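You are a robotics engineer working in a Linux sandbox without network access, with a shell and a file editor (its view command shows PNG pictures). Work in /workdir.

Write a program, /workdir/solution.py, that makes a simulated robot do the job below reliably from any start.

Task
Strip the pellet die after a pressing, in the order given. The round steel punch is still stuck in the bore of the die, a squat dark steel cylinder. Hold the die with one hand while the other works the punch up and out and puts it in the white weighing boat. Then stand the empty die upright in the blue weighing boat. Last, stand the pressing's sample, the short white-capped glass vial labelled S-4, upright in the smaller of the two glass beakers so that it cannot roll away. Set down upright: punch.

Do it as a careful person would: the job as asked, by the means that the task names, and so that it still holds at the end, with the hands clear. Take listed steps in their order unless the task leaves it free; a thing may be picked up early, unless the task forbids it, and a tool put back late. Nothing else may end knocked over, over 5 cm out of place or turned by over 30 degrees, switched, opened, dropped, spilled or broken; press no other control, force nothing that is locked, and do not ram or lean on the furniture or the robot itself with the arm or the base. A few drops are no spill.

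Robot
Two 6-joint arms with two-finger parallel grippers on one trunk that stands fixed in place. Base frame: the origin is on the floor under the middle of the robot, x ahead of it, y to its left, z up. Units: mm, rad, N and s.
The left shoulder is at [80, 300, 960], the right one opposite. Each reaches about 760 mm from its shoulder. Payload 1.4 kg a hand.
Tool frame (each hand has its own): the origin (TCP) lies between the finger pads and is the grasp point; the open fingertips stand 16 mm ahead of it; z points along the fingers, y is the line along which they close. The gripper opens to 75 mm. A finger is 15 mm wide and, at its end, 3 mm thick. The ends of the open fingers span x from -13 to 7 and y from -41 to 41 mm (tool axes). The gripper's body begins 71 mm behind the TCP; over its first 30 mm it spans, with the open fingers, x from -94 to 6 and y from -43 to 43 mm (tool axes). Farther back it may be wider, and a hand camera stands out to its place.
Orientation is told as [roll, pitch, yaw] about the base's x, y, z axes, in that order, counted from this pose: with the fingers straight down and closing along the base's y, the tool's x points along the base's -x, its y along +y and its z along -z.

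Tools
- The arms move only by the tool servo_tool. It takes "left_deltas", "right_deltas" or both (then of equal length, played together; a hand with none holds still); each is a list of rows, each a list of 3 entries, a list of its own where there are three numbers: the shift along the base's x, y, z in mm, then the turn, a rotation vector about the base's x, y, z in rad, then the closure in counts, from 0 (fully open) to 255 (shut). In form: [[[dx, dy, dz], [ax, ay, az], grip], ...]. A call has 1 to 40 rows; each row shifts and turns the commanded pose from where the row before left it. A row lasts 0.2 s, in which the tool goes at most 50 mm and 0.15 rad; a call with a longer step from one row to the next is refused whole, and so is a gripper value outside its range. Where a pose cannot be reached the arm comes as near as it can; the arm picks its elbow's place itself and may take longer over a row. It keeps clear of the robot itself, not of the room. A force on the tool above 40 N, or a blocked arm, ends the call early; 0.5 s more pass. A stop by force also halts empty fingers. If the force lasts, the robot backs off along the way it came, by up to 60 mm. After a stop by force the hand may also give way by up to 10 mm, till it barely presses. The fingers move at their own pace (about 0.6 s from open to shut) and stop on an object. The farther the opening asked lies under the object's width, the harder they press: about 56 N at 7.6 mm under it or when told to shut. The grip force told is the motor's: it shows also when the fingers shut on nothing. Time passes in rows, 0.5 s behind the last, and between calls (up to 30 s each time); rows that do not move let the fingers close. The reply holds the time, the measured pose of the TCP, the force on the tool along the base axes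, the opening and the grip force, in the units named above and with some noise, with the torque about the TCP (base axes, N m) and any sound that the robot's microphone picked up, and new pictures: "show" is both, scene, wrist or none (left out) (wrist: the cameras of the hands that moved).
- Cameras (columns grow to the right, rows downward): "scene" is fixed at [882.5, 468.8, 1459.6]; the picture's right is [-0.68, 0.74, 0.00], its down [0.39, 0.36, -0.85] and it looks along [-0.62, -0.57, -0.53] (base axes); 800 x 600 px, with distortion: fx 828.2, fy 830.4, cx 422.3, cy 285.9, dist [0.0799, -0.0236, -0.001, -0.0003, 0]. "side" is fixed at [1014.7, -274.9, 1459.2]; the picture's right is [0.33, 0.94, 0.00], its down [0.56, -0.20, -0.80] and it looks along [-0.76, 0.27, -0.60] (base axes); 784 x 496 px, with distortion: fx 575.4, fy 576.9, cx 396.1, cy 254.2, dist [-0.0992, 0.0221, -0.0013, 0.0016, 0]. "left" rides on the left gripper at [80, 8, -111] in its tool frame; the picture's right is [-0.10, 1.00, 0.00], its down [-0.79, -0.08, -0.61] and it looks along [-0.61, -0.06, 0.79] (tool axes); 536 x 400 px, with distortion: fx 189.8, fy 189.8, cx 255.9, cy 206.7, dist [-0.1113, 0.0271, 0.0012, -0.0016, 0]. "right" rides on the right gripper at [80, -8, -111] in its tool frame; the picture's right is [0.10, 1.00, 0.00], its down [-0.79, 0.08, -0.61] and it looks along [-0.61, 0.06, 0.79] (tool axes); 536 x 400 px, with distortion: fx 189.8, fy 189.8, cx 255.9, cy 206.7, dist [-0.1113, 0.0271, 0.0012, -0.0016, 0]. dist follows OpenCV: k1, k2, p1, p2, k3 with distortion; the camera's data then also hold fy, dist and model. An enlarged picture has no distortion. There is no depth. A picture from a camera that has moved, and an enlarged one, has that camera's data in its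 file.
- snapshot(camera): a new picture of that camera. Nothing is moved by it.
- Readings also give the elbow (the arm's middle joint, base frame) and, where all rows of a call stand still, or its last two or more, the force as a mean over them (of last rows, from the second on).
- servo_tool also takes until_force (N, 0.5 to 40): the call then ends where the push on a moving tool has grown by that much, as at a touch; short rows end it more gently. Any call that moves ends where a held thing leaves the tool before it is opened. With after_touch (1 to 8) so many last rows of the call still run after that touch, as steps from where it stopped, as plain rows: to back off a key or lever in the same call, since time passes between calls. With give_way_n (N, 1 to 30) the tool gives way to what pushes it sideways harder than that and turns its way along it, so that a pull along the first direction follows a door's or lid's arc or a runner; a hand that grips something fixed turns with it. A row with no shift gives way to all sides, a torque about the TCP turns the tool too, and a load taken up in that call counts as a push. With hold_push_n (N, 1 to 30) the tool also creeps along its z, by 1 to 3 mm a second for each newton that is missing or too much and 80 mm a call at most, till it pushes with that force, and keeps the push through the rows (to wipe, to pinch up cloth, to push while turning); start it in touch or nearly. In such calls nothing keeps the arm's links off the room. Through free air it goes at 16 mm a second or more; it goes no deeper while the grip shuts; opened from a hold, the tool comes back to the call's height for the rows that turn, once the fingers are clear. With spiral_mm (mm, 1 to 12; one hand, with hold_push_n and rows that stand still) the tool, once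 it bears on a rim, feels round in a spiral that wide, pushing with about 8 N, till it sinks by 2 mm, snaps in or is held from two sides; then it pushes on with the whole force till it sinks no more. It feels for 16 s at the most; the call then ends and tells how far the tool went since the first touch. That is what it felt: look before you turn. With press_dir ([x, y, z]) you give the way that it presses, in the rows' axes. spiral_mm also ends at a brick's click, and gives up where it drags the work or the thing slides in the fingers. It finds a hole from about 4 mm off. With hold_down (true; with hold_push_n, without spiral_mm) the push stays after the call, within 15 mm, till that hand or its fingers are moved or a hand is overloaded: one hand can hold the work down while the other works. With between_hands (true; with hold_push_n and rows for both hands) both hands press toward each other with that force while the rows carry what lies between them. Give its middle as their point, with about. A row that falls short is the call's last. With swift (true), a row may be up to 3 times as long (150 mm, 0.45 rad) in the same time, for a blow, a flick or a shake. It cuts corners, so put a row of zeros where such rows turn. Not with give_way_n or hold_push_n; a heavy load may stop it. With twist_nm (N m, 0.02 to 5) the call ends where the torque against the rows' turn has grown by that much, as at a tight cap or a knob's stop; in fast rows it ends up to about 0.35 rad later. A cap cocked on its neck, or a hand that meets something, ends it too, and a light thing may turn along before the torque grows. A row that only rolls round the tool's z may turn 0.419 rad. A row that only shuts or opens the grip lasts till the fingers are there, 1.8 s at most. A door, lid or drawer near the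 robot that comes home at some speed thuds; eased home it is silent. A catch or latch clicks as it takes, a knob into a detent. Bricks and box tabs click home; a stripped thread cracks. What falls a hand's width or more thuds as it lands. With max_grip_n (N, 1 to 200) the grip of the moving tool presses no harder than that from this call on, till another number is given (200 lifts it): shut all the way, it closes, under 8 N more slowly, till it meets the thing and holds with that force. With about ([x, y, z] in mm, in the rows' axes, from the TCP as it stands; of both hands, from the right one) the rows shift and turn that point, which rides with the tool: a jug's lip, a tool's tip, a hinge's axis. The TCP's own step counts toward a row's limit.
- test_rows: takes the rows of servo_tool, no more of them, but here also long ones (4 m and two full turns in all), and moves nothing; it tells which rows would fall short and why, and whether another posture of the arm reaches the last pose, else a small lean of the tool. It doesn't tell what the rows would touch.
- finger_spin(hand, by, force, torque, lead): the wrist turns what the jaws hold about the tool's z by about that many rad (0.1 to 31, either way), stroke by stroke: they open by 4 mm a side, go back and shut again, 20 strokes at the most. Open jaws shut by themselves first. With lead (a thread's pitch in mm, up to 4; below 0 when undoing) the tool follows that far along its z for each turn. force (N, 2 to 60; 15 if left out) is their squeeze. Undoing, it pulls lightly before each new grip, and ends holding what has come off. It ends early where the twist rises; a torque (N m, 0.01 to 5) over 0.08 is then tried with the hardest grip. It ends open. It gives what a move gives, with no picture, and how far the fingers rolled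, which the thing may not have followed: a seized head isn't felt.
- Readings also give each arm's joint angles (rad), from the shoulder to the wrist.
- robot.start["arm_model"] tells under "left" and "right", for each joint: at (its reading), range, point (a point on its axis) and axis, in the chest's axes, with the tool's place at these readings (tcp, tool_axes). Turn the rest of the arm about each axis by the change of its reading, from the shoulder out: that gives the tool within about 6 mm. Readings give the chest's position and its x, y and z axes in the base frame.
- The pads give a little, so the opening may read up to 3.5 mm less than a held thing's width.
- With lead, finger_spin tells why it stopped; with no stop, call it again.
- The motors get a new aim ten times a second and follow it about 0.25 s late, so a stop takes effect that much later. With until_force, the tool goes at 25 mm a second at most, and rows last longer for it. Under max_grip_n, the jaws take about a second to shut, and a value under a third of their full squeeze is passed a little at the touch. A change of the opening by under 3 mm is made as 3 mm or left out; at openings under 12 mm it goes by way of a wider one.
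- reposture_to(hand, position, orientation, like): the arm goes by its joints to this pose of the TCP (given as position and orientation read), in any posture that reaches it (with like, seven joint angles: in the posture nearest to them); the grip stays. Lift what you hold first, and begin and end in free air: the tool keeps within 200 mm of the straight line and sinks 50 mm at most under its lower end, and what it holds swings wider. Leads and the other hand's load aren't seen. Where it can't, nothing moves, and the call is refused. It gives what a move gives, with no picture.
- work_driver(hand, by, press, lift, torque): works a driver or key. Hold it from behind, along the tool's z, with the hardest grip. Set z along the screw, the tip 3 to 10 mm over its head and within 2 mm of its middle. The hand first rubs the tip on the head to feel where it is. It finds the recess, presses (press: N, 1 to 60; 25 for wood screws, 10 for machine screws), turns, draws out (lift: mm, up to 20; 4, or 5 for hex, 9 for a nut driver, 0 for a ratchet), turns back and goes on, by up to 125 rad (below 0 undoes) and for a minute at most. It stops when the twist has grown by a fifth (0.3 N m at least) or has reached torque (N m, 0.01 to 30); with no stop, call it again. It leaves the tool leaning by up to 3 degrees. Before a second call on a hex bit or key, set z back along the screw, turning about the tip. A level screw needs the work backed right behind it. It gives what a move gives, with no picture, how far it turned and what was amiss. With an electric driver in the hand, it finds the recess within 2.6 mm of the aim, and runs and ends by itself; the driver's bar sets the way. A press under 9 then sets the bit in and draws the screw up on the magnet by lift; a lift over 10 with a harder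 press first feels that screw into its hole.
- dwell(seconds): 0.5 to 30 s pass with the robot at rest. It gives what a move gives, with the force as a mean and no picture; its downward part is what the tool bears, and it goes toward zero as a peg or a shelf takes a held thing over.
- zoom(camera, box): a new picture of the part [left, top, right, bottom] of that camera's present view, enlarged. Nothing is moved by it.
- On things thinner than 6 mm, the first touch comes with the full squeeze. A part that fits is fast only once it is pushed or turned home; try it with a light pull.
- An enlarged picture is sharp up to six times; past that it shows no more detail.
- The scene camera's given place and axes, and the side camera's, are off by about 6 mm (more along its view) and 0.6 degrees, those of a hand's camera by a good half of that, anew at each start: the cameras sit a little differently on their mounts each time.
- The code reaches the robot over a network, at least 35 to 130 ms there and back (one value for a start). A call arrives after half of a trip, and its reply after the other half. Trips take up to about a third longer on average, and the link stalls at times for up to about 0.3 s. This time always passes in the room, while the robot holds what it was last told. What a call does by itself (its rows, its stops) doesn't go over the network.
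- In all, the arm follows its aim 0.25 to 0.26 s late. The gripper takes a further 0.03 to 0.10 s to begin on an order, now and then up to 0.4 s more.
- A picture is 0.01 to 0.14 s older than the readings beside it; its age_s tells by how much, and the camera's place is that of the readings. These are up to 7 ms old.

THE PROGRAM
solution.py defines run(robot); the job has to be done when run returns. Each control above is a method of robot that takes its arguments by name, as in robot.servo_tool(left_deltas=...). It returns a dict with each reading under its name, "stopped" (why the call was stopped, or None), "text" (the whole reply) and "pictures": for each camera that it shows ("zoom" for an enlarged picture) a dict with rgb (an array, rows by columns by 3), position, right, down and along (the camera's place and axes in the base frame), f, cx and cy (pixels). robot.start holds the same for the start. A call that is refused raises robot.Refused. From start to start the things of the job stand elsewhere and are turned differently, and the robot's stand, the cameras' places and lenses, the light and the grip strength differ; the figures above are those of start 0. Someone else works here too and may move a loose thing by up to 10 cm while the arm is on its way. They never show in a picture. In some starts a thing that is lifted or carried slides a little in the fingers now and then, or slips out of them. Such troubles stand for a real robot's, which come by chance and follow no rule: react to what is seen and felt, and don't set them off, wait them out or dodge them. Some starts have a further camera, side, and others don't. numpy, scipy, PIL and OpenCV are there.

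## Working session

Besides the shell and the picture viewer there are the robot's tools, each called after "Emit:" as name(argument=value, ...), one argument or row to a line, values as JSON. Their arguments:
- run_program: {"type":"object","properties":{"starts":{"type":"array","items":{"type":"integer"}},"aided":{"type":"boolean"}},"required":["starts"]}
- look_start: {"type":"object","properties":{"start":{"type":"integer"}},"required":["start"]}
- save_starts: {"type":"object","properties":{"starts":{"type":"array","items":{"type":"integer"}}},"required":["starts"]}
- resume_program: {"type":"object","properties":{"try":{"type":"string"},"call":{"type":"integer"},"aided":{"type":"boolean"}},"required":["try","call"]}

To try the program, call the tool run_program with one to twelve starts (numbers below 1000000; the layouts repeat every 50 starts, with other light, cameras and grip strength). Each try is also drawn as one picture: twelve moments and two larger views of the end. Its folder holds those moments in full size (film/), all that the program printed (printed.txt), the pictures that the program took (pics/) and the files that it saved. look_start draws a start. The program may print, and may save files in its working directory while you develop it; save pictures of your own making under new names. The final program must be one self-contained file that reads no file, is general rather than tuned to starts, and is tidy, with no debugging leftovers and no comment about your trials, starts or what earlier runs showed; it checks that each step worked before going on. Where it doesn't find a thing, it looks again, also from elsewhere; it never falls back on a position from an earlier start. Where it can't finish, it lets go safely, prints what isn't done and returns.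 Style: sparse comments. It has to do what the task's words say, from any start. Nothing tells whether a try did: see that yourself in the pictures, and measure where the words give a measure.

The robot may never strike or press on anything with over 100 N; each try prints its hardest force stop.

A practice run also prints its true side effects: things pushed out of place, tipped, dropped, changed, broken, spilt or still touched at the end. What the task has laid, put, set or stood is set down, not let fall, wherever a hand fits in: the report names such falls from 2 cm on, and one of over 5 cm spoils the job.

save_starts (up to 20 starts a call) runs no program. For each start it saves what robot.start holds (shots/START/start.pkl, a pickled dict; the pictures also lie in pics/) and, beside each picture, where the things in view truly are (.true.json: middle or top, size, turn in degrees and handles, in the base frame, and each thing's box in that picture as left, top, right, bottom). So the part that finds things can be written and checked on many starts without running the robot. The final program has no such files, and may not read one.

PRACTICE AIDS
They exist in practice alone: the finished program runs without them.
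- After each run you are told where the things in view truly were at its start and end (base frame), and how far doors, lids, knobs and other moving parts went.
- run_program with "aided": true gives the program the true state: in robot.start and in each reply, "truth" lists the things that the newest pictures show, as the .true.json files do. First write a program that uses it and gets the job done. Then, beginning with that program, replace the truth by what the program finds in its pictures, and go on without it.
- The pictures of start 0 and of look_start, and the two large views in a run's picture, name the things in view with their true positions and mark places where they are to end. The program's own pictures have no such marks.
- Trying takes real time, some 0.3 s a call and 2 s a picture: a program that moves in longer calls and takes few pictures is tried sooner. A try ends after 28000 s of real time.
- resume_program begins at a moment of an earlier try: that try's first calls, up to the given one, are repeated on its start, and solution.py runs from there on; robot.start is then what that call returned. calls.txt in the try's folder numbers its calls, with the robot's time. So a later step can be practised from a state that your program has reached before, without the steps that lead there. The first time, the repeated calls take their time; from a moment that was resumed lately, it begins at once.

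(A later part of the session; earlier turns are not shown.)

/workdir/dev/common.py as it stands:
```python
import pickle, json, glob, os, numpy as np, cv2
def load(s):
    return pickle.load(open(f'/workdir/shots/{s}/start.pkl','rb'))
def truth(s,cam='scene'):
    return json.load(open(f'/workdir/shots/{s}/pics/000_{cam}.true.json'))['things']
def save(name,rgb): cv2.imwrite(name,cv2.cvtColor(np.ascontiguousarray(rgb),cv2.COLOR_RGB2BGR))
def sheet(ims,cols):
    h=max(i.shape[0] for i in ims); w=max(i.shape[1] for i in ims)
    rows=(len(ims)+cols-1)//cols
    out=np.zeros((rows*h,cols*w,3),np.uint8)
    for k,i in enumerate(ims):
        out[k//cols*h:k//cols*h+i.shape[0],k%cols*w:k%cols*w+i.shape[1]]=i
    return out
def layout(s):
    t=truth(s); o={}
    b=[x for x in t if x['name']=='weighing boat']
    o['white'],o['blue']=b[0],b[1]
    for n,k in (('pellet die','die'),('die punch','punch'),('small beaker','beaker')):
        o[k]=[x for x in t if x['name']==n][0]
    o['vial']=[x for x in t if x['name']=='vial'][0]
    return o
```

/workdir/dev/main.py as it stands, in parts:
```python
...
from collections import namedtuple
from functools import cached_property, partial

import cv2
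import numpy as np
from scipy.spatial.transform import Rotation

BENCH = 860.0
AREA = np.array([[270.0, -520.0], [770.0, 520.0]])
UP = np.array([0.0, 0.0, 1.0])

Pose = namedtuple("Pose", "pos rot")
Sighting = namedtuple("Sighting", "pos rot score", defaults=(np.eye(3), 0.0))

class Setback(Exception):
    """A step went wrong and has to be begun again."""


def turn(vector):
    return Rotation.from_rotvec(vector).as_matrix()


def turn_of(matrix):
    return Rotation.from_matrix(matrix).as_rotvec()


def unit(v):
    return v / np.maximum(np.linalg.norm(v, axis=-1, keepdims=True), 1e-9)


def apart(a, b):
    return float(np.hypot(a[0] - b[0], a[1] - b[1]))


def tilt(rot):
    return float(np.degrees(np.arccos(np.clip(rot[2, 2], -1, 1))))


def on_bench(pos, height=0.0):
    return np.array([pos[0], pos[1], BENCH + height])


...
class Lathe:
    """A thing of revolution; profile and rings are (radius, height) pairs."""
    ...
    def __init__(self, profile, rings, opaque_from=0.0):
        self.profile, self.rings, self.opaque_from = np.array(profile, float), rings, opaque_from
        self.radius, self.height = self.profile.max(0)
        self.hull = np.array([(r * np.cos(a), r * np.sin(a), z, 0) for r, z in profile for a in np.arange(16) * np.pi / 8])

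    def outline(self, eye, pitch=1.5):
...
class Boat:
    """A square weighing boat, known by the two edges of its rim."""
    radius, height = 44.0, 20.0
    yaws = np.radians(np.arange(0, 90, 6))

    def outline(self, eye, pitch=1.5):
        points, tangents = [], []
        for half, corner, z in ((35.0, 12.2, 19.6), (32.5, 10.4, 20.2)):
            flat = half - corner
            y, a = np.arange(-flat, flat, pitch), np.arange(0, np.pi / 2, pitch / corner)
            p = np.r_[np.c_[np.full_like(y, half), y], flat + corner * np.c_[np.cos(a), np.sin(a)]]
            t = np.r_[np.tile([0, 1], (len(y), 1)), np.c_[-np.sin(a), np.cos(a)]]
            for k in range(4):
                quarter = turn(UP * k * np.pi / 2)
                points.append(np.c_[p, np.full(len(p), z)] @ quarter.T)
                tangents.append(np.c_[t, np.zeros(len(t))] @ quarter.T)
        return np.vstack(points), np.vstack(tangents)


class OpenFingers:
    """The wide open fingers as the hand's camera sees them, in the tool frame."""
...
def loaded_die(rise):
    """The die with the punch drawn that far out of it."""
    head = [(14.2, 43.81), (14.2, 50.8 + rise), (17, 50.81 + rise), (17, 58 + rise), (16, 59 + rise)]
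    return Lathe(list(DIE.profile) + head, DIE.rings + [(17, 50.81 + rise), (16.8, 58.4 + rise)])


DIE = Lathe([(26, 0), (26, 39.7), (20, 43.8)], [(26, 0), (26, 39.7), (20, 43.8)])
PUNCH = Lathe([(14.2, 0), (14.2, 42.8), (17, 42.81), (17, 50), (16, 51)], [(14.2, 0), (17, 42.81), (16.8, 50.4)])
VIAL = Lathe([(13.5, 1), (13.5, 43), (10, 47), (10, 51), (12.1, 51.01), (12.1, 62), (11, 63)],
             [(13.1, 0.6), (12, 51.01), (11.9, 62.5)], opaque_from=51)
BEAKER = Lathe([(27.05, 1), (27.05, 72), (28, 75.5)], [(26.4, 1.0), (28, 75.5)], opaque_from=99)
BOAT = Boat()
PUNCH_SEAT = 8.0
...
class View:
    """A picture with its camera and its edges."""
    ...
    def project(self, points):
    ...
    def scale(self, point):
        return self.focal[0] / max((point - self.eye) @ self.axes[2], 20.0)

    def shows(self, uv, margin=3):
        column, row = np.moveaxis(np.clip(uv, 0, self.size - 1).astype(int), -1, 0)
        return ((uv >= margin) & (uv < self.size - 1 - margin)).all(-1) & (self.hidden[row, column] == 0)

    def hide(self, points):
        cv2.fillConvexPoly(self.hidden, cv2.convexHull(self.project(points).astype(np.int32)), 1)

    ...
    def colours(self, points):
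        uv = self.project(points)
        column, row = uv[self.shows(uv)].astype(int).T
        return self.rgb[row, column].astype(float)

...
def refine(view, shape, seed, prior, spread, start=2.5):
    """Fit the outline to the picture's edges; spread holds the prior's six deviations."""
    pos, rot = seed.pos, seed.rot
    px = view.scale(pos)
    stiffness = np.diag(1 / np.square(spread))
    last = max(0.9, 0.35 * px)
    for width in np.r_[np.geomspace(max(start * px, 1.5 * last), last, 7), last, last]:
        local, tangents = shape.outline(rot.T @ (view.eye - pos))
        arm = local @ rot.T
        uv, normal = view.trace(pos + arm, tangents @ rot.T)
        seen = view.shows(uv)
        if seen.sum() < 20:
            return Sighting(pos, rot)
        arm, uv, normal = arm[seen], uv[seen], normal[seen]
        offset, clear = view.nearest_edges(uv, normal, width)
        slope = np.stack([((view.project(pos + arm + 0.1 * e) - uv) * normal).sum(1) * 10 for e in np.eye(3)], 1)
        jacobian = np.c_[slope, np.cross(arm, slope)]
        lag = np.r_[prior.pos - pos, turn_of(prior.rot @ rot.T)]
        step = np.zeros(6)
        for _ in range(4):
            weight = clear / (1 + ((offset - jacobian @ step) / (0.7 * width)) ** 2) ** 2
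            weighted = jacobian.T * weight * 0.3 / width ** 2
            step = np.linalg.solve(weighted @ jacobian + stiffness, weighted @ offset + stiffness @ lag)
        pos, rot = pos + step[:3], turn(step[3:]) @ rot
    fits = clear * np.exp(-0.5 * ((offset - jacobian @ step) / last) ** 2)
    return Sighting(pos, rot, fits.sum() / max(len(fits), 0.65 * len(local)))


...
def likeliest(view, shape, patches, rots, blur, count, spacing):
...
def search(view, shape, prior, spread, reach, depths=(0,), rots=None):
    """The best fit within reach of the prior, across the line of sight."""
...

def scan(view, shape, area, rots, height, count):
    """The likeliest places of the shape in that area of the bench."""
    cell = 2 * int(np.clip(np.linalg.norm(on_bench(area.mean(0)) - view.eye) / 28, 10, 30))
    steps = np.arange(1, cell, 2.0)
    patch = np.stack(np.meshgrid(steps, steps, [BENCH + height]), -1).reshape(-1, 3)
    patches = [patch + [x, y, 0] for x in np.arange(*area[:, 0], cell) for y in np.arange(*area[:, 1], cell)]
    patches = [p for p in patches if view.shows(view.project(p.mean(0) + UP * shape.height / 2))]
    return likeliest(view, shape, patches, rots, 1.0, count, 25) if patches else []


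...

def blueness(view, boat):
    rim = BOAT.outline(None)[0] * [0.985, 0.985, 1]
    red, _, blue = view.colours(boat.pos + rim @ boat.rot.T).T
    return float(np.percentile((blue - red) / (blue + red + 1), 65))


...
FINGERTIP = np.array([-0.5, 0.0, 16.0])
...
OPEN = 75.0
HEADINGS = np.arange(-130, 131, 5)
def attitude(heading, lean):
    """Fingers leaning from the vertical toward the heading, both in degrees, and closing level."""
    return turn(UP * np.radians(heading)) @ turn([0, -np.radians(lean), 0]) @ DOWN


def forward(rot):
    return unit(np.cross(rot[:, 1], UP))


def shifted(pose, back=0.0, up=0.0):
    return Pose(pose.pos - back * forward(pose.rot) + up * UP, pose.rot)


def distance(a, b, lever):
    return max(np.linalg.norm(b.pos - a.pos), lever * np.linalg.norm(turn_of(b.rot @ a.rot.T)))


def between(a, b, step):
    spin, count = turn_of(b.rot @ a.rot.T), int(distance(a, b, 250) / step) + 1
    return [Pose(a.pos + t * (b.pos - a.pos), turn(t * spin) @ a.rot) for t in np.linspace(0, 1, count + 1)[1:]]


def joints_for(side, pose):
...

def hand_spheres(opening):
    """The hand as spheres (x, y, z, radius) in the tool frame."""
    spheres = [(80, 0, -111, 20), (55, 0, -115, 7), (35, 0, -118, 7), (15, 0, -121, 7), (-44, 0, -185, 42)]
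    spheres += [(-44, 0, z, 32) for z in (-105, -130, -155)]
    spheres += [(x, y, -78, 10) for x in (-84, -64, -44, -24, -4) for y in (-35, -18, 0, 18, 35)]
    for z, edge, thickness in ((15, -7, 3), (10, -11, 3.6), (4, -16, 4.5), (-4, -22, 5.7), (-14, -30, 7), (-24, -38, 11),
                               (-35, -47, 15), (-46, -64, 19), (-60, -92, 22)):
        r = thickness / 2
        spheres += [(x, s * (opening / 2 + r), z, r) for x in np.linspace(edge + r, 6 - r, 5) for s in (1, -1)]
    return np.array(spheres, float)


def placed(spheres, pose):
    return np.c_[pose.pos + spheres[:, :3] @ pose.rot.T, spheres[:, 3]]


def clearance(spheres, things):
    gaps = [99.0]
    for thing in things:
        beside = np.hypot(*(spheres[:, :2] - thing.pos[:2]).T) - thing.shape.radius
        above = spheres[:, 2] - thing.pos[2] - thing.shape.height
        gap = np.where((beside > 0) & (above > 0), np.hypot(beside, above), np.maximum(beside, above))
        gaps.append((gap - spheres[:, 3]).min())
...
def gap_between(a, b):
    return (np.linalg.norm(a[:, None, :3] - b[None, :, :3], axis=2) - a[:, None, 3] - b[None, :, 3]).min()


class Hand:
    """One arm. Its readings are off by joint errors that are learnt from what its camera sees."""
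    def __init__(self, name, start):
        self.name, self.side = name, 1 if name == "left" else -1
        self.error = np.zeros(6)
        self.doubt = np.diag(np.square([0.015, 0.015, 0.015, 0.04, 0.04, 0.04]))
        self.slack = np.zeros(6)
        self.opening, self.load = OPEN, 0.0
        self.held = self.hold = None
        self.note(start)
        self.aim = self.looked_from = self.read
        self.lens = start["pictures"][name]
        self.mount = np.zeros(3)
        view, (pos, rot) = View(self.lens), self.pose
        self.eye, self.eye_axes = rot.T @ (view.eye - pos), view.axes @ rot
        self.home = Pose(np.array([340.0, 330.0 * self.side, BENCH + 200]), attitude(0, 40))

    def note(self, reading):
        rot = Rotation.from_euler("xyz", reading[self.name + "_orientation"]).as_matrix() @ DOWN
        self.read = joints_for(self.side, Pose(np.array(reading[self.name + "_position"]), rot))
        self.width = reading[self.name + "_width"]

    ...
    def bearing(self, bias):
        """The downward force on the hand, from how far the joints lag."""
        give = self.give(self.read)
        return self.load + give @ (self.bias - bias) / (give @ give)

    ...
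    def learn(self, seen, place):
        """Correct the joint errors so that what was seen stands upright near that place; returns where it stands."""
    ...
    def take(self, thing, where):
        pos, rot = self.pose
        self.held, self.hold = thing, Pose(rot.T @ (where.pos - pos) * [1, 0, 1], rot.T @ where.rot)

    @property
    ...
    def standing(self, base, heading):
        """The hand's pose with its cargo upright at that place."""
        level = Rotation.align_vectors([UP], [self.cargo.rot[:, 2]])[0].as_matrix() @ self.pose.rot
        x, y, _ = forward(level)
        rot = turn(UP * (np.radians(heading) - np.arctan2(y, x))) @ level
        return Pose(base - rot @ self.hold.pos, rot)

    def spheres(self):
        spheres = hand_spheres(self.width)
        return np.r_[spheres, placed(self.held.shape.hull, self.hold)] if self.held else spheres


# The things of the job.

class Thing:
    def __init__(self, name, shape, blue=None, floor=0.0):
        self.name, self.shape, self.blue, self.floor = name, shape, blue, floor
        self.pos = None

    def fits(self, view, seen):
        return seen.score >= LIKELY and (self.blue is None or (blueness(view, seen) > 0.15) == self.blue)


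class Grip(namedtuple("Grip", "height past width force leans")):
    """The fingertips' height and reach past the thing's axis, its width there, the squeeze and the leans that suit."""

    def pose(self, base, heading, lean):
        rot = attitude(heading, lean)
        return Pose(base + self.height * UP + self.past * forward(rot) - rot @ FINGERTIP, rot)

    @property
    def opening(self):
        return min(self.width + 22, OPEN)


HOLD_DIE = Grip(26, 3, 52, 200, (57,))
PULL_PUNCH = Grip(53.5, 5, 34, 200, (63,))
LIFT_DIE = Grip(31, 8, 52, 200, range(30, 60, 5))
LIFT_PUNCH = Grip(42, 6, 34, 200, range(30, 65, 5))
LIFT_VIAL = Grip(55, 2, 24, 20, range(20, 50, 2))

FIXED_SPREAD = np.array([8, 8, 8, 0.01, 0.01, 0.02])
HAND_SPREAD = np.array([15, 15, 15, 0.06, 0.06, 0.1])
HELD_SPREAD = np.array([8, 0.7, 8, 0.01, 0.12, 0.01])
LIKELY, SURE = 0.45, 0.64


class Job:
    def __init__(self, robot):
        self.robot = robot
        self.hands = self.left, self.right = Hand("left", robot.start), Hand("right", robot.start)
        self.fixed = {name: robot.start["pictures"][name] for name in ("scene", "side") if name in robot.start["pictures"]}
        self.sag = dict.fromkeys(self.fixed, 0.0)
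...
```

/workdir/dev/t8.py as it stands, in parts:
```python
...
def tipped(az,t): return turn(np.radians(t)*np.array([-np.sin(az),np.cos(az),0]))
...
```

View /tmp/a.jpg

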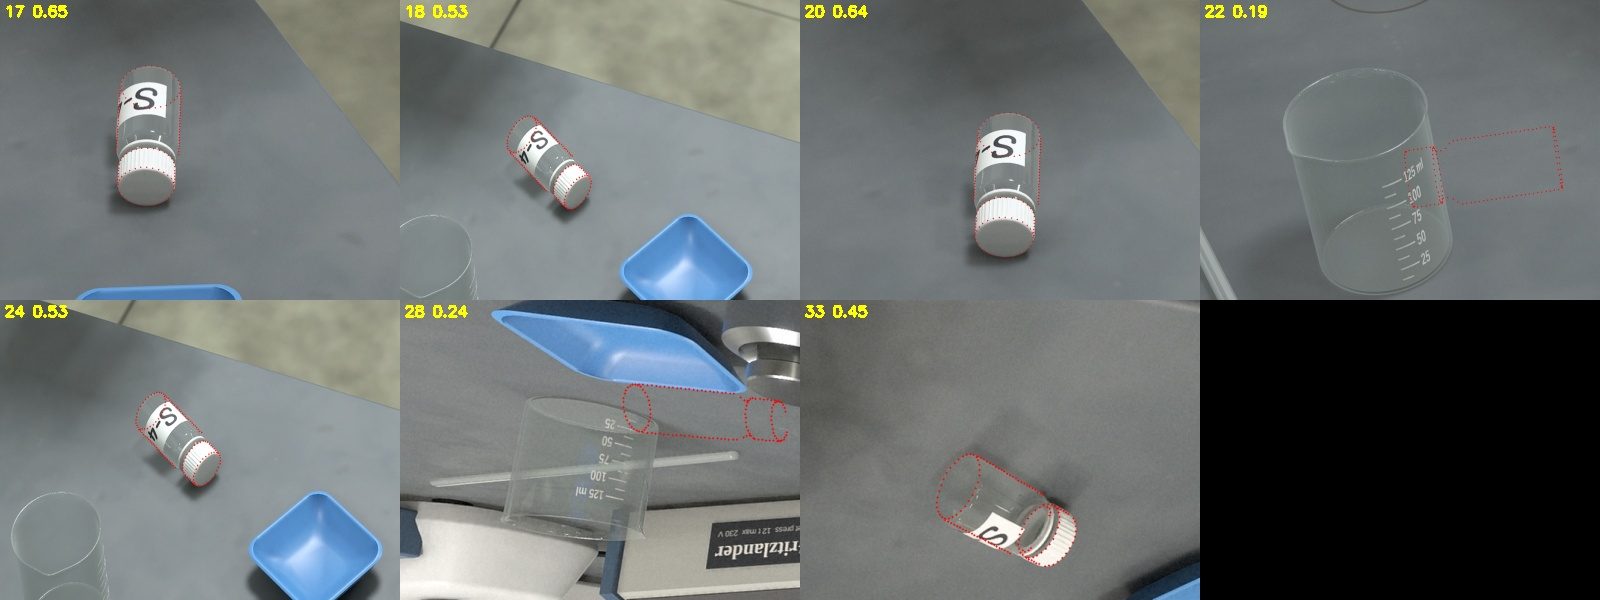

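```bash
cd /workdir/dev; cp main.py main_v1.py; python3 - <<'E'
s=open('main.py').read()
head=s[:s.index('# The things of the job.')]
def rep(a,b):
    global head
    assert head.count(a)==1,a
    head=head.replace(a,b)
rep("from functools import cached_property, partial\n","from functools import cached_property, lru_cache\nfrom itertools import chain\n")
rep("from scipy.spatial.transform import Rotation\n","from scipy.spatial.distance import cdist\nfrom scipy.spatial.transform import Rotation\n")
rep('Pose = namedtuple("Pose", "pos rot")\nSighting = namedtuple("Sighting", "pos rot score", defaults=(np.eye(3), 0.0))',
    'Pose = namedtuple("Pose", "pos rot", defaults=[np.eye(3)])\nSighting = namedtuple("Sighting", "pos rot score")\nObstacle = namedtuple("Obstacle", "middle radius top")')
rep('''    """A step went wrong and has to be begun again."""
''','''    """A step went wrong and has to be begun again."""


class Impasse(Exception):
    """The job can't go on."""
''')
rep('''def on_bench(pos, height=0.0):
    return np.array([pos[0], pos[1], BENCH + height])
''','''def tipped(bearing, angle):
    """The rotation that tips an upright thing by that many degrees toward the bearing."""
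    return turn(np.radians(angle) * np.array([-np.sin(bearing), np.cos(bearing), 0]))


def bearing_of(rot):
    return float(np.arctan2(rot[1, 2], rot[0, 2]))


def on_bench(pos, height=0.0):
    return np.array([pos[0], pos[1], BENCH + height])


def around(pos, half):
    return np.clip(pos[:2] + [[-half], [half]], *AREA)


def placed(spheres, pose):
    return np.c_[pose.pos + spheres[:, :3] @ pose.rot.T, spheres[:, 3]]


def hull_of(profile):
    return np.array([(r * np.cos(a), r * np.sin(a), z, 0) for r, z in profile for a in np.arange(16) * np.pi / 8])
''')
rep('''        self.hull = np.array([(r * np.cos(a), r * np.sin(a), z, 0) for r, z in profile for a in np.arange(16) * np.pi / 8])
''','''        self.hull = hull_of(profile)
''')
rep('''    radius, height = 44.0, 20.0
''','''    radius, height = 44.0, 20.0
    hull = hull_of([(22, 0), (radius, height)])
''')
rep('''def placed(spheres, pose):
    return np.c_[pose.pos + spheres[:, :3] @ pose.rot.T, spheres[:, 3]]


def clearance(spheres, things):
    gaps = [99.0]
    for thing in things:
        beside = np.hypot(*(spheres[:, :2] - thing.pos[:2]).T) - thing.shape.radius
        above = spheres[:, 2] - thing.pos[2] - thing.shape.height
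''','''def clearance(spheres, obstacles):
    gaps = [99.0]
    for middle, radius, top in obstacles:
        beside, above = np.hypot(*(spheres[:, :2] - middle).T) - radius, spheres[:, 2] - top
''')
rep("(np.linalg.norm(a[:, None, :3] - b[None, :, :3], axis=2) - a[:, None, 3] - b[None, :, 3]).min()","(cdist(a[:, :3], b[:, :3]) - a[:, None, 3] - b[None, :, 3]).min()")
rep("def hand_spheres(opening):","@lru_cache\ndef hand_spheres(opening):")
rep('''    for z, edge, thickness in ((15, -7, 3), (10, -11, 3.6), (4, -16, 4.5), (-4, -22, 5.7), (-14, -30, 7), (-24, -38, 11),
                               (-35, -47, 15), (-46, -64, 19), (-60, -92, 22)):
        r = thickness / 2
''','''    for z, edge in ((15, -7), (10, -11), (4, -16), (-4, -22), (-14, -30), (-24, -38), (-35, -47), (-46, -64), (-60, -92)):
        r = 3.5 - z / 8
''')
rep('''             [(13.1, 0.6), (12, 51.01), (11.9, 62.5)], opaque_from=51)
''','''             [(13.1, 0.6), (12, 51.01), (11.9, 62.5)], opaque_from=51)
LABELLED_VIAL = Lathe(VIAL.profile, VIAL.rings + [(13.5, 11.8), (13.5, 32)], opaque_from=51)
''')
rep("DIE = Lathe([(26, 0), (26, 39.7), (20, 43.8)], [(26, 0), (26, 39.7), (20, 43.8)])","DIE = Lathe([(26, 0), (26, 39.7), (20, 43.8)], [(26, 0), (26, 39.7), (20, 43.8), (14.4, 43.8)])")
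rep("            return Sighting(pos, rot)\n","            return Sighting(pos, rot, 0.0)\n")
rep('''        seen = view.shows(uv)
''','''        seen = view.shows(uv)
        expected = max(seen.sum(), 0.65 * (~view.masks(uv)).sum(), 0.25 * len(uv))
''')
rep("fits.sum() / max(len(fits), 0.65 * len(local))","fits.sum() / expected")
rep('''    def shows(self, uv, margin=3):
        column, row = np.moveaxis(np.clip(uv, 0, self.size - 1).astype(int), -1, 0)
        return ((uv >= margin) & (uv < self.size - 1 - margin)).all(-1) & (self.hidden[row, column] == 0)
''','''    def masks(self, uv):
        column, row = np.moveaxis(np.clip(uv, 0, self.size - 1).astype(int), -1, 0)
        return self.hidden[row, column] > 0

    def shows(self, uv, margin=3):
        return ((uv >= margin) & (uv < self.size - 1 - margin)).all(-1) & ~self.masks(uv)
''')
a=head.index('def scan(view'); b=head.index('def blueness')
head=head[:a]+'''def scan(view, shape, area, angle, count):
    """The likeliest poses of the shape in that area of the bench, if it is tipped by that many degrees."""
    slope = np.sin(np.radians(angle))
    if angle:
        rots = [tipped(bearing, angle) for bearing in np.linspace(0, 2 * np.pi, int(30 * slope), endpoint=False)]
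    else:
        rots = [turn(UP * yaw) for yaw in shape.yaws[::2]]
    cell = 2 * int(np.clip(np.linalg.norm(on_bench(area.mean(0)) - view.eye) / 28, 10, 30))
    steps = np.arange(1, cell, 2.0)
    patch = np.stack(np.meshgrid(steps, steps, [BENCH + shape.hull[0, 0] * slope]), -1).reshape(-1, 3)
    patches = [patch + [x, y, 0] for x in np.arange(*area[:, 0], cell) for y in np.arange(*area[:, 1], cell)]
    patches = [p for p in patches if view.shows(view.project(p.mean(0)), -40 * view.scale(p.mean(0)))]
    return likeliest(view, shape, patches, rots, 1.0, count, 25) if patches else []


def best_of(sightings, enough=1.0):
    best = None
    for seen in filter(None, sightings):
        if best is None or seen.score > best.score:
            best = seen
        if best.score > enough:
            break
    return best


'''+head[b:]
rep('''    red, _, blue = view.colours(boat.pos + rim @ boat.rot.T).T
    return float(np.percentile((blue - red) / (blue + red + 1), 65))''','''    red, _, blue = view.colours(boat.pos + rim @ boat.rot.T).T
    return float(np.percentile((blue - red) / (blue + red + 1), 65)) if len(red) else 0.0''')
rep('''def shifted(pose, back=0.0, up=0.0):
    return Pose(pose.pos - back * forward(pose.rot) + up * UP, pose.rot)
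''','''def lean_of(rot):
    return 180 - tilt(rot)


def shifted(pose, back=0.0, up=0.0, aside=0.0):
    return Pose(pose.pos - back * forward(pose.rot) + up * UP + aside * pose.rot[:, 1], pose.rot)
''')
rep('''        self.held = self.hold = None
''','''        self.held = self.hold = self.hold_width = None
        self.carrying = False
''')
rep('''        self.held, self.hold = thing, Pose(rot.T @ (where.pos - pos) * [1, 0, 1], rot.T @ where.rot)
''','''        axis = unit(rot.T @ where.rot[:, 2] * [1, 0, 1])
        self.hold = Pose(rot.T @ (where.pos - pos) * [1, 0, 1], np.c_[np.cross([0, 1, 0], axis), [0, 1, 0], axis])
        self.held, self.hold_width = thing, self.width

    def release(self):
        self.held, self.carrying = None, False
''')
rep("spheres = hand_spheres(self.width)\n","spheres = hand_spheres(round(self.width))\n")
tail='''# The things of the job.

class Grip(namedtuple("Grip", "height past width force leans")):
    """The fingertips' height and reach past the thing's axis, its width there, the squeeze and the leans that suit."""

    def pose(self, where, heading, lean):
        rot = attitude(heading, lean)
        tips = self.height * UP + np.sign(lean) * self.past * forward(rot)
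        return Pose(where.pos + where.rot @ (tips - rot @ FINGERTIP), where.rot @ rot)

    @property
    def opening(self):
        return min(self.width + 22, OPEN)


ANY_LEAN = [*range(30, 70, 5), *range(-30, -70, -5)]
HOLD_DIE = Grip(31, 2, 52, 200, [59])
PULL_PUNCH = Grip(53.5, 5, 34, 200, [63])
LIFT_DIE = Grip(31, 8, 52, 200, range(30, 60, 5))
LIFT_PUNCH = Grip(44, 5, 34, 200, range(30, 70, 5))
LIFT_VIAL = Grip(55.5, 2, 24, 20, range(20, 50, 2))
RAISE_DIE = LIFT_DIE._replace(leans=ANY_LEAN)
RAISE_PUNCH = LIFT_PUNCH._replace(leans=ANY_LEAN)
RAISE_VIAL = Grip(38, 4, 27, 20, ANY_LEAN)

FIXED_SPREAD = np.array([8, 8, 8, 0.01, 0.01, 0.02])
LOOSE_SPREAD = np.array([8, 8, 8, 0.1, 0.1, 0.1])
HAND_SPREAD = np.array([15, 15, 15, 0.06, 0.06, 0.1])
HELD_SPREAD = np.array([8, 0.7, 8, 0.01, 0.12, 0.01])
LIKELY, SURE = 0.45, 0.64
UPRIGHT = 8.0
ROUNDS = 18


class Thing:
    """Something on the bench; those that are handled have grips, and a height at which they stand in a vessel."""

    def __init__(self, name, shape, lift=None, righting=None, seat=0.0, blue=None):
        self.name, self.shape, self.lift, self.righting, self.seat, self.blue = name, shape, lift, righting, seat, blue
        self.pose = None

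    @property
    def pos(self):
        return self.pose.pos

    @property
    def upright(self):
        return tilt(self.pose.rot) < UPRIGHT

    @property
    def obstacle(self):
        points = placed(self.shape.hull, self.pose)
        middle = points[:, :2].mean(0)
        return Obstacle(middle, np.hypot(*(points[:, :2] - middle).T).max(), points[:, 2].max())

    def coloured_like(self, view, seen):
        return self.blue is None or (blueness(view, seen) > 0.15) == self.blue

    def is_in(self, vessel):
        return self.pose is not None and vessel.pose is not None and apart(self.obstacle.middle, vessel.pos) < 28


class Job:
    def __init__(self, robot):
        self.robot = robot
        self.hands = self.left, self.right = Hand("left", robot.start), Hand("right", robot.start)
        self.fixed = {name: robot.start["pictures"][name] for name in ("scene", "side") if name in robot.start["pictures"]}
        self.sag = dict.fromkeys(self.fixed, 0.0)
        self.die = Thing("die", loaded_die(0), LIFT_DIE, RAISE_DIE, seat=7.0)
        self.punch = Thing("punch", PUNCH, LIFT_PUNCH, RAISE_PUNCH, seat=3.0)
        self.vial = Thing("vial", VIAL, LIFT_VIAL, RAISE_VIAL, seat=3.0)
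        self.white = Thing("white boat", BOAT, blue=False)
        self.blue = Thing("blue boat", BOAT, blue=True)
        self.beaker = Thing("small beaker", BEAKER)
        self.vessels = [self.blue, self.white, self.beaker]
        self.things = self.vessels + [self.die, self.vial, self.punch]
        self.chores = [(self.punch, self.white), (self.die, self.blue), (self.vial, self.beaker)]
        self.footings, self.misses = [], []

    def other(self, hand):
        return self.right if hand is self.left else self.left

    # Moving

    def play(self, rows, **options):
        length = max(map(len, rows.values()))
        rows = {hand: own + hand.rows() * (length - len(own)) for hand, own in rows.items()}
        for k in range(0, length, 40):
            reply = self.robot.servo_tool(**{hand.name + "_deltas": own[k:k + 40] for hand, own in rows.items()}, **options)
            trouble = reply["stopped"]
            for hand in self.hands:
                hand.note(reply)
                if hand.held and hand.width < hand.hold_width - 7:
                    trouble = f"the {hand.held.name} left the fingers"
                    hand.held.pose = Pose(on_bench(hand.cargo.pos))
                    hand.release()
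            if trouble:
                for hand in rows:
                    hand.aim, hand.load = hand.read, 0.0
                raise Setback(trouble)

    def move(self, paths, step=30.0, within=None):
        """Follow the paths, then correct until each hand is within that many mm of its last pose."""
        for _ in range(6):
            self.play({hand: hand.rows(path, step) for hand, path in paths.items()})
            paths = {hand: path[-1:] for hand, path in paths.items() if within and distance(hand.pose, path[-1], 70) > within}
            if not paths:
                return
        for hand, path in paths.items():
            if distance(hand.pose, path[-1], 70) > 4 + 2 * within:
                raise Setback(f"the {hand.name} hand doesn't get to its place")

    def grip(self, hand, opening, force=200):
        hand.opening = opening
        self.play({hand: hand.rows()}, max_grip_n=force)

    def obstacles(self, *but):
        carried = [hand.held for hand in self.hands if hand.carrying]
        return [thing.obstacle for thing in self.things if thing.pose and thing not in carried and thing not in but]

    def route(self, hand, goal, margin):
        """A way that passes just high enough over all that stands about; it ends at the goal or above it."""
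        path = [hand.pose] + between(hand.pose, goal, 25)
        spheres, obstacles, needs = hand.spheres(), self.obstacles(), []
        for pose in path:
            x, y, z, r = placed(spheres, pose).T
            floor = np.full_like(z, BENCH)
            for middle, radius, top in obstacles:
                over = np.hypot(x - middle[0], y - middle[1]) < radius + r + margin
                floor[over] = np.maximum(floor[over], top)
            needs.append(pose.pos[2] + (floor + 0.7 * margin + r - z).max())
        return [Pose(np.r_[pos[:2], max(pos[2], *needs[max(k - 1, 0):k + 2])], rot) for k, (pos, rot) in enumerate(path)]

    def park(self, hand):
        if hand.pose.pos[2] < BENCH + 80:
            self.move({hand: [shifted(hand.pose, up=45)]}, 12)
        if distance(hand.pose, hand.home, 70) > 40:
            self.move({hand: self.route(hand, hand.home, 35)}, 45)

    # Looking

    def placed_view(self, camera, picture=None):
        if isinstance(camera, Hand):
            return camera.view(picture)
        view = View(picture or self.fixed[camera])
        view.eye[2] += self.sag[camera]
        return view

    def picture(self, camera, point=None, radius=None):
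        name = camera.name if isinstance(camera, Hand) else camera
        if point is None:
            return self.placed_view(camera, self.robot.snapshot(camera=name)["pictures"][name])
        box = self.placed_view(camera).box(point, radius)
        return self.placed_view(camera, self.robot.zoom(camera=name, box=box)["pictures"]["zoom"])

    def covers(self, camera, point):
        view = self.placed_view(camera)
        return view.shows(view.project(point))

    def calibrate(self, hand):
        """Find where the hand's camera sits by its view of the open fingers."""
        best = 0.5
        for lean in (40, 25, 55, 15):
            self.move({hand: [Pose(hand.home.pos, attitude(0, lean))]})
            view = self.picture(hand, hand.pose.pos, 50)
            seen = search(view, OpenFingers(), hand.pose, [5, 5, 5, 0.003, 0.003, 0.003], 10, np.arange(-15, 16, 3))
            if seen.score > best:
                best, hand.mount = seen.score, hand.mount + hand.pose.rot.T @ (hand.pose.pos - seen.pos)
            if best > 0.68:
                return

    def resting(self, view, thing, seen):
        """The sighting slid along the line of sight until the thing rests on the bench or in a vessel."""
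        if seen is None or seen.score < LIKELY or not thing.coloured_like(view, seen):
            return None
        rot = tipped(bearing_of(seen.rot), tilt(seen.rot)) if thing.lift and tilt(seen.rot) >= UPRIGHT else np.eye(3)
        half = thing.shape.height / 2
        middle, over_foot = seen.pos + half * seen.rot[:, 2], half * rot[2, 2] - (thing.shape.hull[:, :3] @ rot[2]).min()
        for floor in (thing.seat, 0.0):
            spot = view.eye + (middle - view.eye) * (BENCH + floor + over_foot - view.eye[2]) / (middle[2] - view.eye[2])
            if any(vessel.pose and apart(spot, vessel.pos) < 28 for vessel in self.vessels):
                break
        return Sighting(spot - half * rot[:, 2], rot, seen.score)

    def inspect(self, camera, thing, guess, reach):
        """A close look for the thing in about the pose guessed."""
        middle = guess.pos + guess.rot[:, 2] * thing.shape.height / 2
        if not self.covers(camera, middle):
            return None
        view = self.picture(camera, middle, 45 + reach)
        if isinstance(camera, Hand):
            seen = search(view, thing.shape, guess, HAND_SPREAD, reach, np.linspace(-30, 30, 5))
        else:
            seen = search(view, thing.shape, guess, LOOSE_SPREAD if thing.lift else FIXED_SPREAD, reach)
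            if thing.shape is BOAT and seen.score > 0.72:
                self.sag[camera] += 0.6 * (BENCH - seen.pos[2])
        return self.resting(view, thing, seen)

    def study(self, camera, thing, spot):
        """A close look round that spot for the thing in any posture."""
        if not thing.lift or not self.covers(camera, on_bench(spot, 20)):
            return None
        view = self.picture(camera, on_bench(spot, 20), 80)
        seeds = chain(*(scan(view, thing.shape, around(spot, 55), angle, 2) for angle in range(0, 91, 18)))
        return self.resting(view, thing, best_of(refine(view, thing.shape, seed, seed, LOOSE_SPREAD) for seed in seeds))

    def hunt(self, camera, thing, area):
        """Close looks at the likeliest places in that area."""
        view = self.picture(camera)
        for guess in scan(view, thing.shape, area, 0, 5):
            if thing.coloured_like(view, guess):
                yield self.inspect(camera, thing, guess, 12)
        if thing.lift and thing.pose:
            for guess in scan(view, thing.shape, area, 90, 4):
                yield self.study(camera, thing, guess.pos + guess.rot[:, 2] * thing.shape.height / 2)

    def hunt_from_elsewhere(self, hand, thing, area):
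        self.move({hand: [Pose(on_bench([380, 130 * hand.side], 190), attitude(0, 15))]}, 45)
        seen = best_of(self.hunt(hand, thing, area), SURE)
        self.park(hand)
        return seen

    def rounds_of_looks(self, thing, wide):
        """From where the thing was last seen to the whole bench; for a thing not seen yet, all in one round."""
        area = around(thing.pos, 300) if thing.pose else AREA
        afar = chain.from_iterable(self.hunt(camera, thing, area) for camera in self.fixed)
        by_hand = chain(chain.from_iterable(self.hunt(hand, thing, area) for hand in self.hands),
                        (self.hunt_from_elsewhere(hand, thing, area) for hand in self.hands))
        if not thing.pose:
            return [chain(afar, by_hand)]
        there = chain((self.inspect(camera, thing, thing.pose, 20) for camera in self.fixed),
                      (self.study(camera, thing, thing.pos) for camera in self.fixed))
        near = chain.from_iterable(self.hunt(camera, thing, around(thing.pos, 130)) for camera in self.fixed)
        return [there, near, afar, by_hand] if wide else [there, near]

    def locate(self, thing, wide=True):
        for looks in self.rounds_of_looks(thing, wide):
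            seen = best_of(looks, SURE)
            if seen:
                thing.pose = Pose(seen.pos, seen.rot)
                self.footings.append(seen.pos[:2])
                return True
        return False

    def look_for_punch_in_die(self):
        """Give the die the shape that fits it best: empty, or with the punch drawn some way out."""
        shapes = [DIE] + [loaded_die(rise) for rise in range(0, 37, 3)]
        scores = np.zeros(len(shapes))
        for camera in self.fixed:
            view = self.picture(camera, self.die.pos + 45 * self.die.pose.rot[:, 2], 70)
            body = search(view, DIE, self.die.pose, FIXED_SPREAD, 20)
            scores += [refine(view, shape, body, body, FIXED_SPREAD / 2).score for shape in shapes]
        self.die.shape = shapes[scores.argmax()]
        if self.die.shape is not DIE:
            self.punch.pose = None

    def take_stock(self):
        in_doubt = self.punch.pose and apart(self.punch.pos, self.die.pos) < 45
        if in_doubt:
            self.die.shape = DIE
        for thing in self.things:
            if thing is self.punch and in_doubt:
                self.look_for_punch_in_die()
            if (thing is not self.punch or self.die.shape is DIE) and not self.locate(thing):
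                raise Impasse(f"the {thing.name} isn't to be seen")

    def sight(self, hand, thing, where, reach):
        """The thing's pose as this hand's camera has it; None if it isn't near the pose expected."""
        middle = where.pos + where.rot[:, 2] * thing.shape.height / 2
        view = self.picture(hand, middle, 45 + reach)
        if hand.held:
            view.hide(placed(hand.held.shape.hull, hand.cargo)[:, :3])
        seen = search(view, thing.shape, where, HAND_SPREAD, reach, np.linspace(-0.6, 0.6, 5) * reach)
        if seen.score < LIKELY or not thing.coloured_like(view, seen) or tilt(where.rot.T @ seen.rot) > 12:
            return None
        if tilt(where.rot) >= UPRIGHT:
            return Pose(seen.pos, seen.rot)
        return Pose(np.r_[hand.learn(seen, where.pos)[:2], where.pos[2]])

    def check_hold(self, hand):
        """Measure anew how the cargo sits in the fingers."""
        cargo, hold = hand.cargo, hand.hold
        shape = LABELLED_VIAL if hand.held is self.vial else hand.held.shape
        view = self.picture(hand, cargo.pos + cargo.rot[:, 2] * shape.height / 2, 48)
        view.eye, view.axes = hand.eye + hand.mount, hand.eye_axes
        seen = refine(view, shape, hold, hold, HELD_SPREAD / [8, 1, 8, 1, 12, 1], 1.5)
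        swings = [turn([0, a, 0]) @ hold.rot for a in np.arange(-0.3, 0.31, 0.1)]
        slid = search(view, shape, hold, HELD_SPREAD, 15, (-8, 0, 8), swings)
        if slid.score > seen.score + 0.07:
            seen = slid
        if seen.score > 0.35:
            hand.hold = Pose(seen.pos, seen.rot)

    # Choosing poses

    def rating(self, hand, poses, opening, obstacles):
        """At most 1; above 0 where all the poses are in reach and the hand is clear of everything."""
        ease = 1.0
        for pose in poses:
            ease = min(ease, hand.ease(pose))
            if ease <= 0:
                return ease - 2
        spheres, other = np.vstack([placed(hand_spheres(round(opening)), pose) for pose in poses]), self.other(hand)
        gap = min(clearance(spheres, obstacles), gap_between(spheres, placed(other.spheres(), other.pose)) - 15)
        over_bench = (spheres[:, 2] - spheres[:, 3]).min() - BENCH
        wrist = joints_for(hand.side, poses[0])[4:]
        return min(ease, gap / 25, (over_bench - 2) / 4) - 0.03 * np.abs(wrist).sum()

    def stations(self, grasp):
        """The poses from which the hand looks on its way to the grasp, and the grasp."""
        top = grasp.pos[2] - BENCH
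        back = np.clip((lean_of(grasp.rot) - 25) / 30, 0.3, 1)
        return [shifted(grasp, 60 * back, max(50, 120 - top)), shifted(grasp, 25 * back, max(30, 80 - top)),
                shifted(grasp, 12 * back, 10), grasp]

    def pick_rating(self, hand, where, grip, heading, lean, obstacles):
        missed = sum(hand is by and apart(where.pos, pos) < 15 and abs(heading - at) < 20 for by, pos, at in self.misses)
        poses = self.stations(grip.pose(where, heading, lean))[::-1]
        rating = self.rating(hand, poses, grip.opening, obstacles)
        return rating * 0.6 ** missed if rating > 0 else rating

    def place_rating(self, hand, pose, thing, obstacles, rim):
        return self.rating(hand, [pose, shifted(pose, up=rim + 12)], 2 * thing.shape.radius + 10, obstacles)

    def plan_transfer(self, thing, grip, spot, vessel=None):
        """The hand, heading and lean with which the thing is best taken to stand at that spot."""
        beside = self.obstacles(thing, *(v for v in self.vessels if thing.is_in(v)))
        there, rim = self.obstacles(thing, vessel), vessel.shape.height if vessel else 0
        headings = (np.degrees(bearing_of(thing.pose.rot)) + np.arange(0, 360, 10)) % 360 - 180
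        options = []
        for hand in self.hands:
            for lean in grip.leans:
                pick, heading = max((self.pick_rating(hand, thing.pose, grip, h, lean, beside), h) for h in headings)
                place = max(self.place_rating(hand, grip.pose(Pose(spot), h, lean), thing, there, rim) for h in HEADINGS[::2])
                rating = min(pick, place, 0.75) + 0.02 * (pick + place)
                options.append((rating - 0.012 * (abs(lean) - grip.leans[0]) * thing.upright, rating, hand.name, heading, lean))
        _, rating, name, heading, lean = max(options)
        return rating, getattr(self, name), heading, lean

    def plan_landing(self, hand, spot, vessel=None):
        """How well, and at which heading, the hand can stand its cargo at that spot."""
        obstacles, rim, options = self.obstacles(vessel), vessel.shape.height if vessel else 0, []
        for heading in HEADINGS:
            pose = hand.standing(spot, heading)
            swing = np.linalg.norm(turn_of(pose.rot @ hand.pose.rot.T))
            if swing < 2.6:
                options.append((self.place_rating(hand, pose, hand.held, obstacles, rim) - 0.02 * swing, heading))
        return max(options, default=(-2, 0))

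    def plan_pull(self, spot, puller):
        """How well the hands fit round the die at that spot; the holder's heading and the puller's."""
        obstacles, choices = self.obstacles(self.die), []
        for hand, grip in ((self.other(puller), HOLD_DIE), (puller, PULL_PUNCH)):
            options = [(self.pick_rating(hand, Pose(spot), grip, h, grip.leans[0], obstacles), h)
                       for h in HEADINGS[HEADINGS * hand.side <= -30]]
            choices.append(options)
        pairs = [(min(a, b, (45 - skew) / 25) - 0.002 * skew, h, k)
                 for a, h in choices[0] for b, k in choices[1] for skew in [abs(abs(h - k) - 180)]]
        return max(pairs)

    def free_spots(self, thing, near):
        """Clear places, nearest first, within the part of the bench that things were seen to stand on."""
        known, obstacles = cv2.convexHull(np.array(self.footings, np.float32)), self.obstacles(thing)
        spots = [on_bench(near[:2] + [x, y]) for x in range(-240, 241, 20) for y in range(-240, 241, 20)]
        spots = [spot for spot in spots if cv2.pointPolygonTest(known, tuple(spot[:2]), True) > -25
                 and all(apart(spot, middle) > thing.shape.radius + radius + 25 for middle, radius, _ in obstacles)]
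        return sorted(spots, key=lambda spot: apart(spot, near))

    # Handling

    def approach(self, hand, thing, grip, heading, lean, where, stages):
        """Go through those stations, looking at each; returns the thing's pose as this hand sees it."""
        for stage in stages:
            station = self.stations(grip.pose(where, heading, lean))[stage]
            if stage == 0:
                hand.opening = grip.opening
                path = self.route(hand, station, 35)
            elif stage == 1:
                path = [shifted(station, up=hand.pose.pos[2] - station.pos[2]), station]
            else:
                path = [station]
            self.move({hand: path}, (45, 20, 12, 6)[stage], within=(6, 3, 2.5, 1.3)[stage])
            if stage < 3:
                seen = self.sight(hand, thing, where, (36, 15, 9)[stage])
                if seen is None or apart(seen.pos, where.pos) > (35, 14, 8)[stage]:
                    self.misses.append((hand, thing.pos, heading))
                    raise Setback(f"the {thing.name} isn't where it was")
                where = seen
        return where

    def close_on(self, hand, thing, grip, where):
        self.grip(hand, 0, grip.force)
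        if abs(hand.width - grip.width + 1) > 4:
            self.grip(hand, grip.opening)
            raise Setback(f"the fingers missed the {thing.name}")
        hand.take(thing, where)

    def weigh(self, hand, bias):
        hand.load = float(np.clip(hand.bearing(bias), 0, 9))

    def pick(self, thing, grip, spot, vessel=None):
        """Lift the thing with the hand that can best stand it at that spot."""
        rating, hand, heading, lean = self.plan_transfer(thing, grip, spot, vessel)
        if rating < -0.3:
            raise Impasse(f"no hand has room and reach to move the {thing.name}")
        where = self.approach(hand, thing, grip, heading, lean, thing.pose, range(4))
        bias, grasp = hand.bias, hand.pose
        self.close_on(hand, thing, grip, where)
        hand.carrying = True
        self.move({hand: [shifted(grasp, up=14)]}, 7, within=3)
        self.weigh(hand, bias)
        self.check_hold(hand)
        return hand

    def set_down(self, hand, landing, gap):
        """Lower the cargo until it bears on what is under it, and let go."""
        self.move({hand: [shifted(landing, up=5)]}, 8, within=1.3)
        self.play({hand: hand.rows([shifted(landing, up=-1)], 1.5, load=-0.6)})
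        if hand.pose.pos[2] - landing.pos[2] > 7:
            raise Setback(f"the {hand.held.name} doesn't go all the way down")
        hand.held.pose = Pose(np.r_[hand.cargo.pos[:2], (landing.pos + landing.rot @ hand.hold.pos)[2]])
        self.let_go(hand, gap)

    def let_go(self, hand, gap):
        here = hand.pose
        hand.release()
        self.grip(hand, min(hand.width + gap, OPEN))
        hand.load = 0.0
        self.move({hand: [shifted(here, up=50)]}, 12)

    def pose_in(self, hand, vessel, spot, heading, height):
        """The hand's pose with its cargo that high over the spot; in the beaker the fingers have to fit in as well."""
        pose = hand.standing(on_bench(spot, height), heading)
        if vessel is not self.beaker:
            return pose
        lean, tips = lean_of(pose.rot), pose.pos + pose.rot @ FINGERTIP
        past = (tips - spot) @ forward(pose.rot)
        too_deep = BENCH + BEAKER.height - (22 - 0.2 * lean) - tips[2]
        return shifted(pose, -np.clip(0.48 * (lean - 14.5) - past, 0, 8), max(too_deep, 0))

    def sight_vessel(self, hand, vessel):
        """Carry the cargo to where it leaves the vessel in view; returns the vessel's pose and the heading for it."""
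        for attempt in range(4):
            rating, heading = self.plan_landing(hand, on_bench(vessel.pos, hand.held.seat), vessel)
            if rating < -0.3:
                raise Setback(f"the {hand.name} hand doesn't get at the {vessel.name}")
            over = hand.standing(on_bench(vessel.pos, vessel.shape.height + 14), heading)
            side = np.sign((hand.pose.pos - over.pos) @ over.rot[:, 1])
            asides = [55 * side, -55 * side] if hand.held is self.die else [0, 25 * side]
            looks = [shifted(over, 20, 0, aside) for aside in np.roll(asides, attempt)]
            look = next((pose for pose in looks if hand.ease(pose) > 0.1), over)
            self.move({hand: self.route(hand, look, 20)}, 25, within=4)
            where = self.sight(hand, vessel, vessel.pose, 30)
            if where:
                return where, heading
            if not self.locate(vessel, wide=False):
                break
        raise Setback(f"the {vessel.name} isn't where it was")

    def put(self, hand, vessel):
        """Stand the cargo in the vessel."""
        where, heading = self.sight_vessel(hand, vessel)
        rim = vessel.shape.height
        for height in (rim + 8, 22) if vessel is self.beaker else (rim + 8,):
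            self.check_hold(hand)
            pose = self.pose_in(hand, vessel, where.pos, heading, height)
            self.move({hand: (self.route(hand, pose, 11) if height > rim else []) + [pose]}, 14, within=2)
            where = self.sight(hand, vessel, where, 9)
            if where is None:
                raise Setback(f"the {vessel.name} isn't where it was")
        vessel.pose = where
        self.check_hold(hand)
        landing = self.pose_in(hand, vessel, where.pos, heading, hand.held.seat)
        self.set_down(hand, landing, 3.5 if vessel is self.beaker else 13)

    def put_aside(self, hand, spots):
        """Stand the cargo on the first of those spots that suits the hand, else on the best."""
        options = []
        for spot in spots[:80]:
            options.append((*self.plan_landing(hand, spot), spot))
            if options[-1][0] > 0.4:
                break
        rating, heading, spot = max(options, key=lambda option: option[0], default=(-1, 0, None))
        if rating < -0.3:
            raise Setback(f"there is no free place for the {hand.held.name}")
        over = hand.standing(spot + 15 * UP, heading)
        self.move({hand: self.route(hand, over, 20) + [over]}, 25, within=3)
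        self.check_hold(hand)
        self.set_down(hand, hand.standing(spot, heading), 13)

    def pull(self, puller, bias, length):
        """Draw the punch straight up while the other hand presses the die to the bench."""
        holder = self.other(puller)
        start, steady, steady_bias, force = puller.pose, holder.pose, holder.bias, 3.0
        for _ in range(40):
            rise = puller.pose.pos[2] - start.pos[2]
            if rise > length:
                return
            puller.load = force = min(force, 30.0)
            self.play({puller: puller.rows([shifted(start, up=rise + 6)], 3, bias=bias),
                       holder: holder.rows([steady], load=-max(force, 4.0), bias=steady_bias)})
            force = puller.bearing(bias)
        raise Setback("the punch won't come out")

    # The steps of the job

    def roomier_spot(self, puller, rating):
        """A place for the die where both hands get at it better, if there is one."""
        best, found = rating + 0.15, None
        for spot in self.free_spots(self.die, self.die.pos)[:150]:
            rating = self.plan_pull(spot, puller)[0] - apart(spot, self.die.pos) / 2000
            if rating > best:
                best, found = rating, spot
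            if best > 0.75:
                break
        return found

    def strip(self):
        die = self.die
        puller = self.left if self.white.pos[1] > die.pos[1] else self.right
        holder = self.other(puller)
        rating, hold_heading, pull_heading = self.plan_pull(die.pos, puller)
        spot = self.roomier_spot(puller, rating) if rating < 0.45 else None
        if spot is not None:
            self.put_aside(self.pick(die, LIFT_DIE, spot), [spot])
            return
        if rating < 0:
            raise Impasse("the hands don't fit round the die")
        rise = die.shape.height - PUNCH.height - PUNCH_SEAT
        head = PULL_PUNCH._replace(height=PULL_PUNCH.height + rise)
        hold = holder, die, HOLD_DIE, hold_heading, HOLD_DIE.leans[0]
        held_at = self.approach(*hold, die.pose, (0, 1))
        pulled_at = self.approach(puller, die, head, pull_heading, head.leans[0], die.pose, range(4))
        bias = puller.bias
        self.close_on(puller, self.punch, head, Pose(pulled_at.pos + (PUNCH_SEAT + rise) * UP))
        self.close_on(holder, die, HOLD_DIE, self.approach(*hold, held_at, (2, 3)))
        out = shifted(puller.pose, up=50 - rise)
        self.punch.pose = die.pose
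        self.pull(puller, bias, 42 - rise)
        self.move({puller: [out]}, 10, within=3)
        die.shape, puller.carrying = DIE, True
        self.weigh(puller, bias)
        self.move({puller: [shifted(out, 45)]}, 15)
        self.check_hold(puller)
        self.put(puller, self.white)

    def set_upright(self, thing):
        if thing.is_in(self.beaker):
            raise Impasse(f"the {thing.name} leans in the beaker, where the fingers don't get at it")
        spots = self.free_spots(thing, thing.pos)
        if not spots:
            raise Impasse(f"there is no free place for the {thing.name}")
        spot = max(spots[:40:8], key=lambda spot: clearance(np.r_[spot, 0][None], self.obstacles(thing)))
        self.put_aside(self.pick(thing, thing.righting, spot), [spot] + spots)

    def advance(self, thing, vessel):
        stuck = self.die.shape is not DIE
        thing = self.die if stuck else thing
        if not thing.upright:
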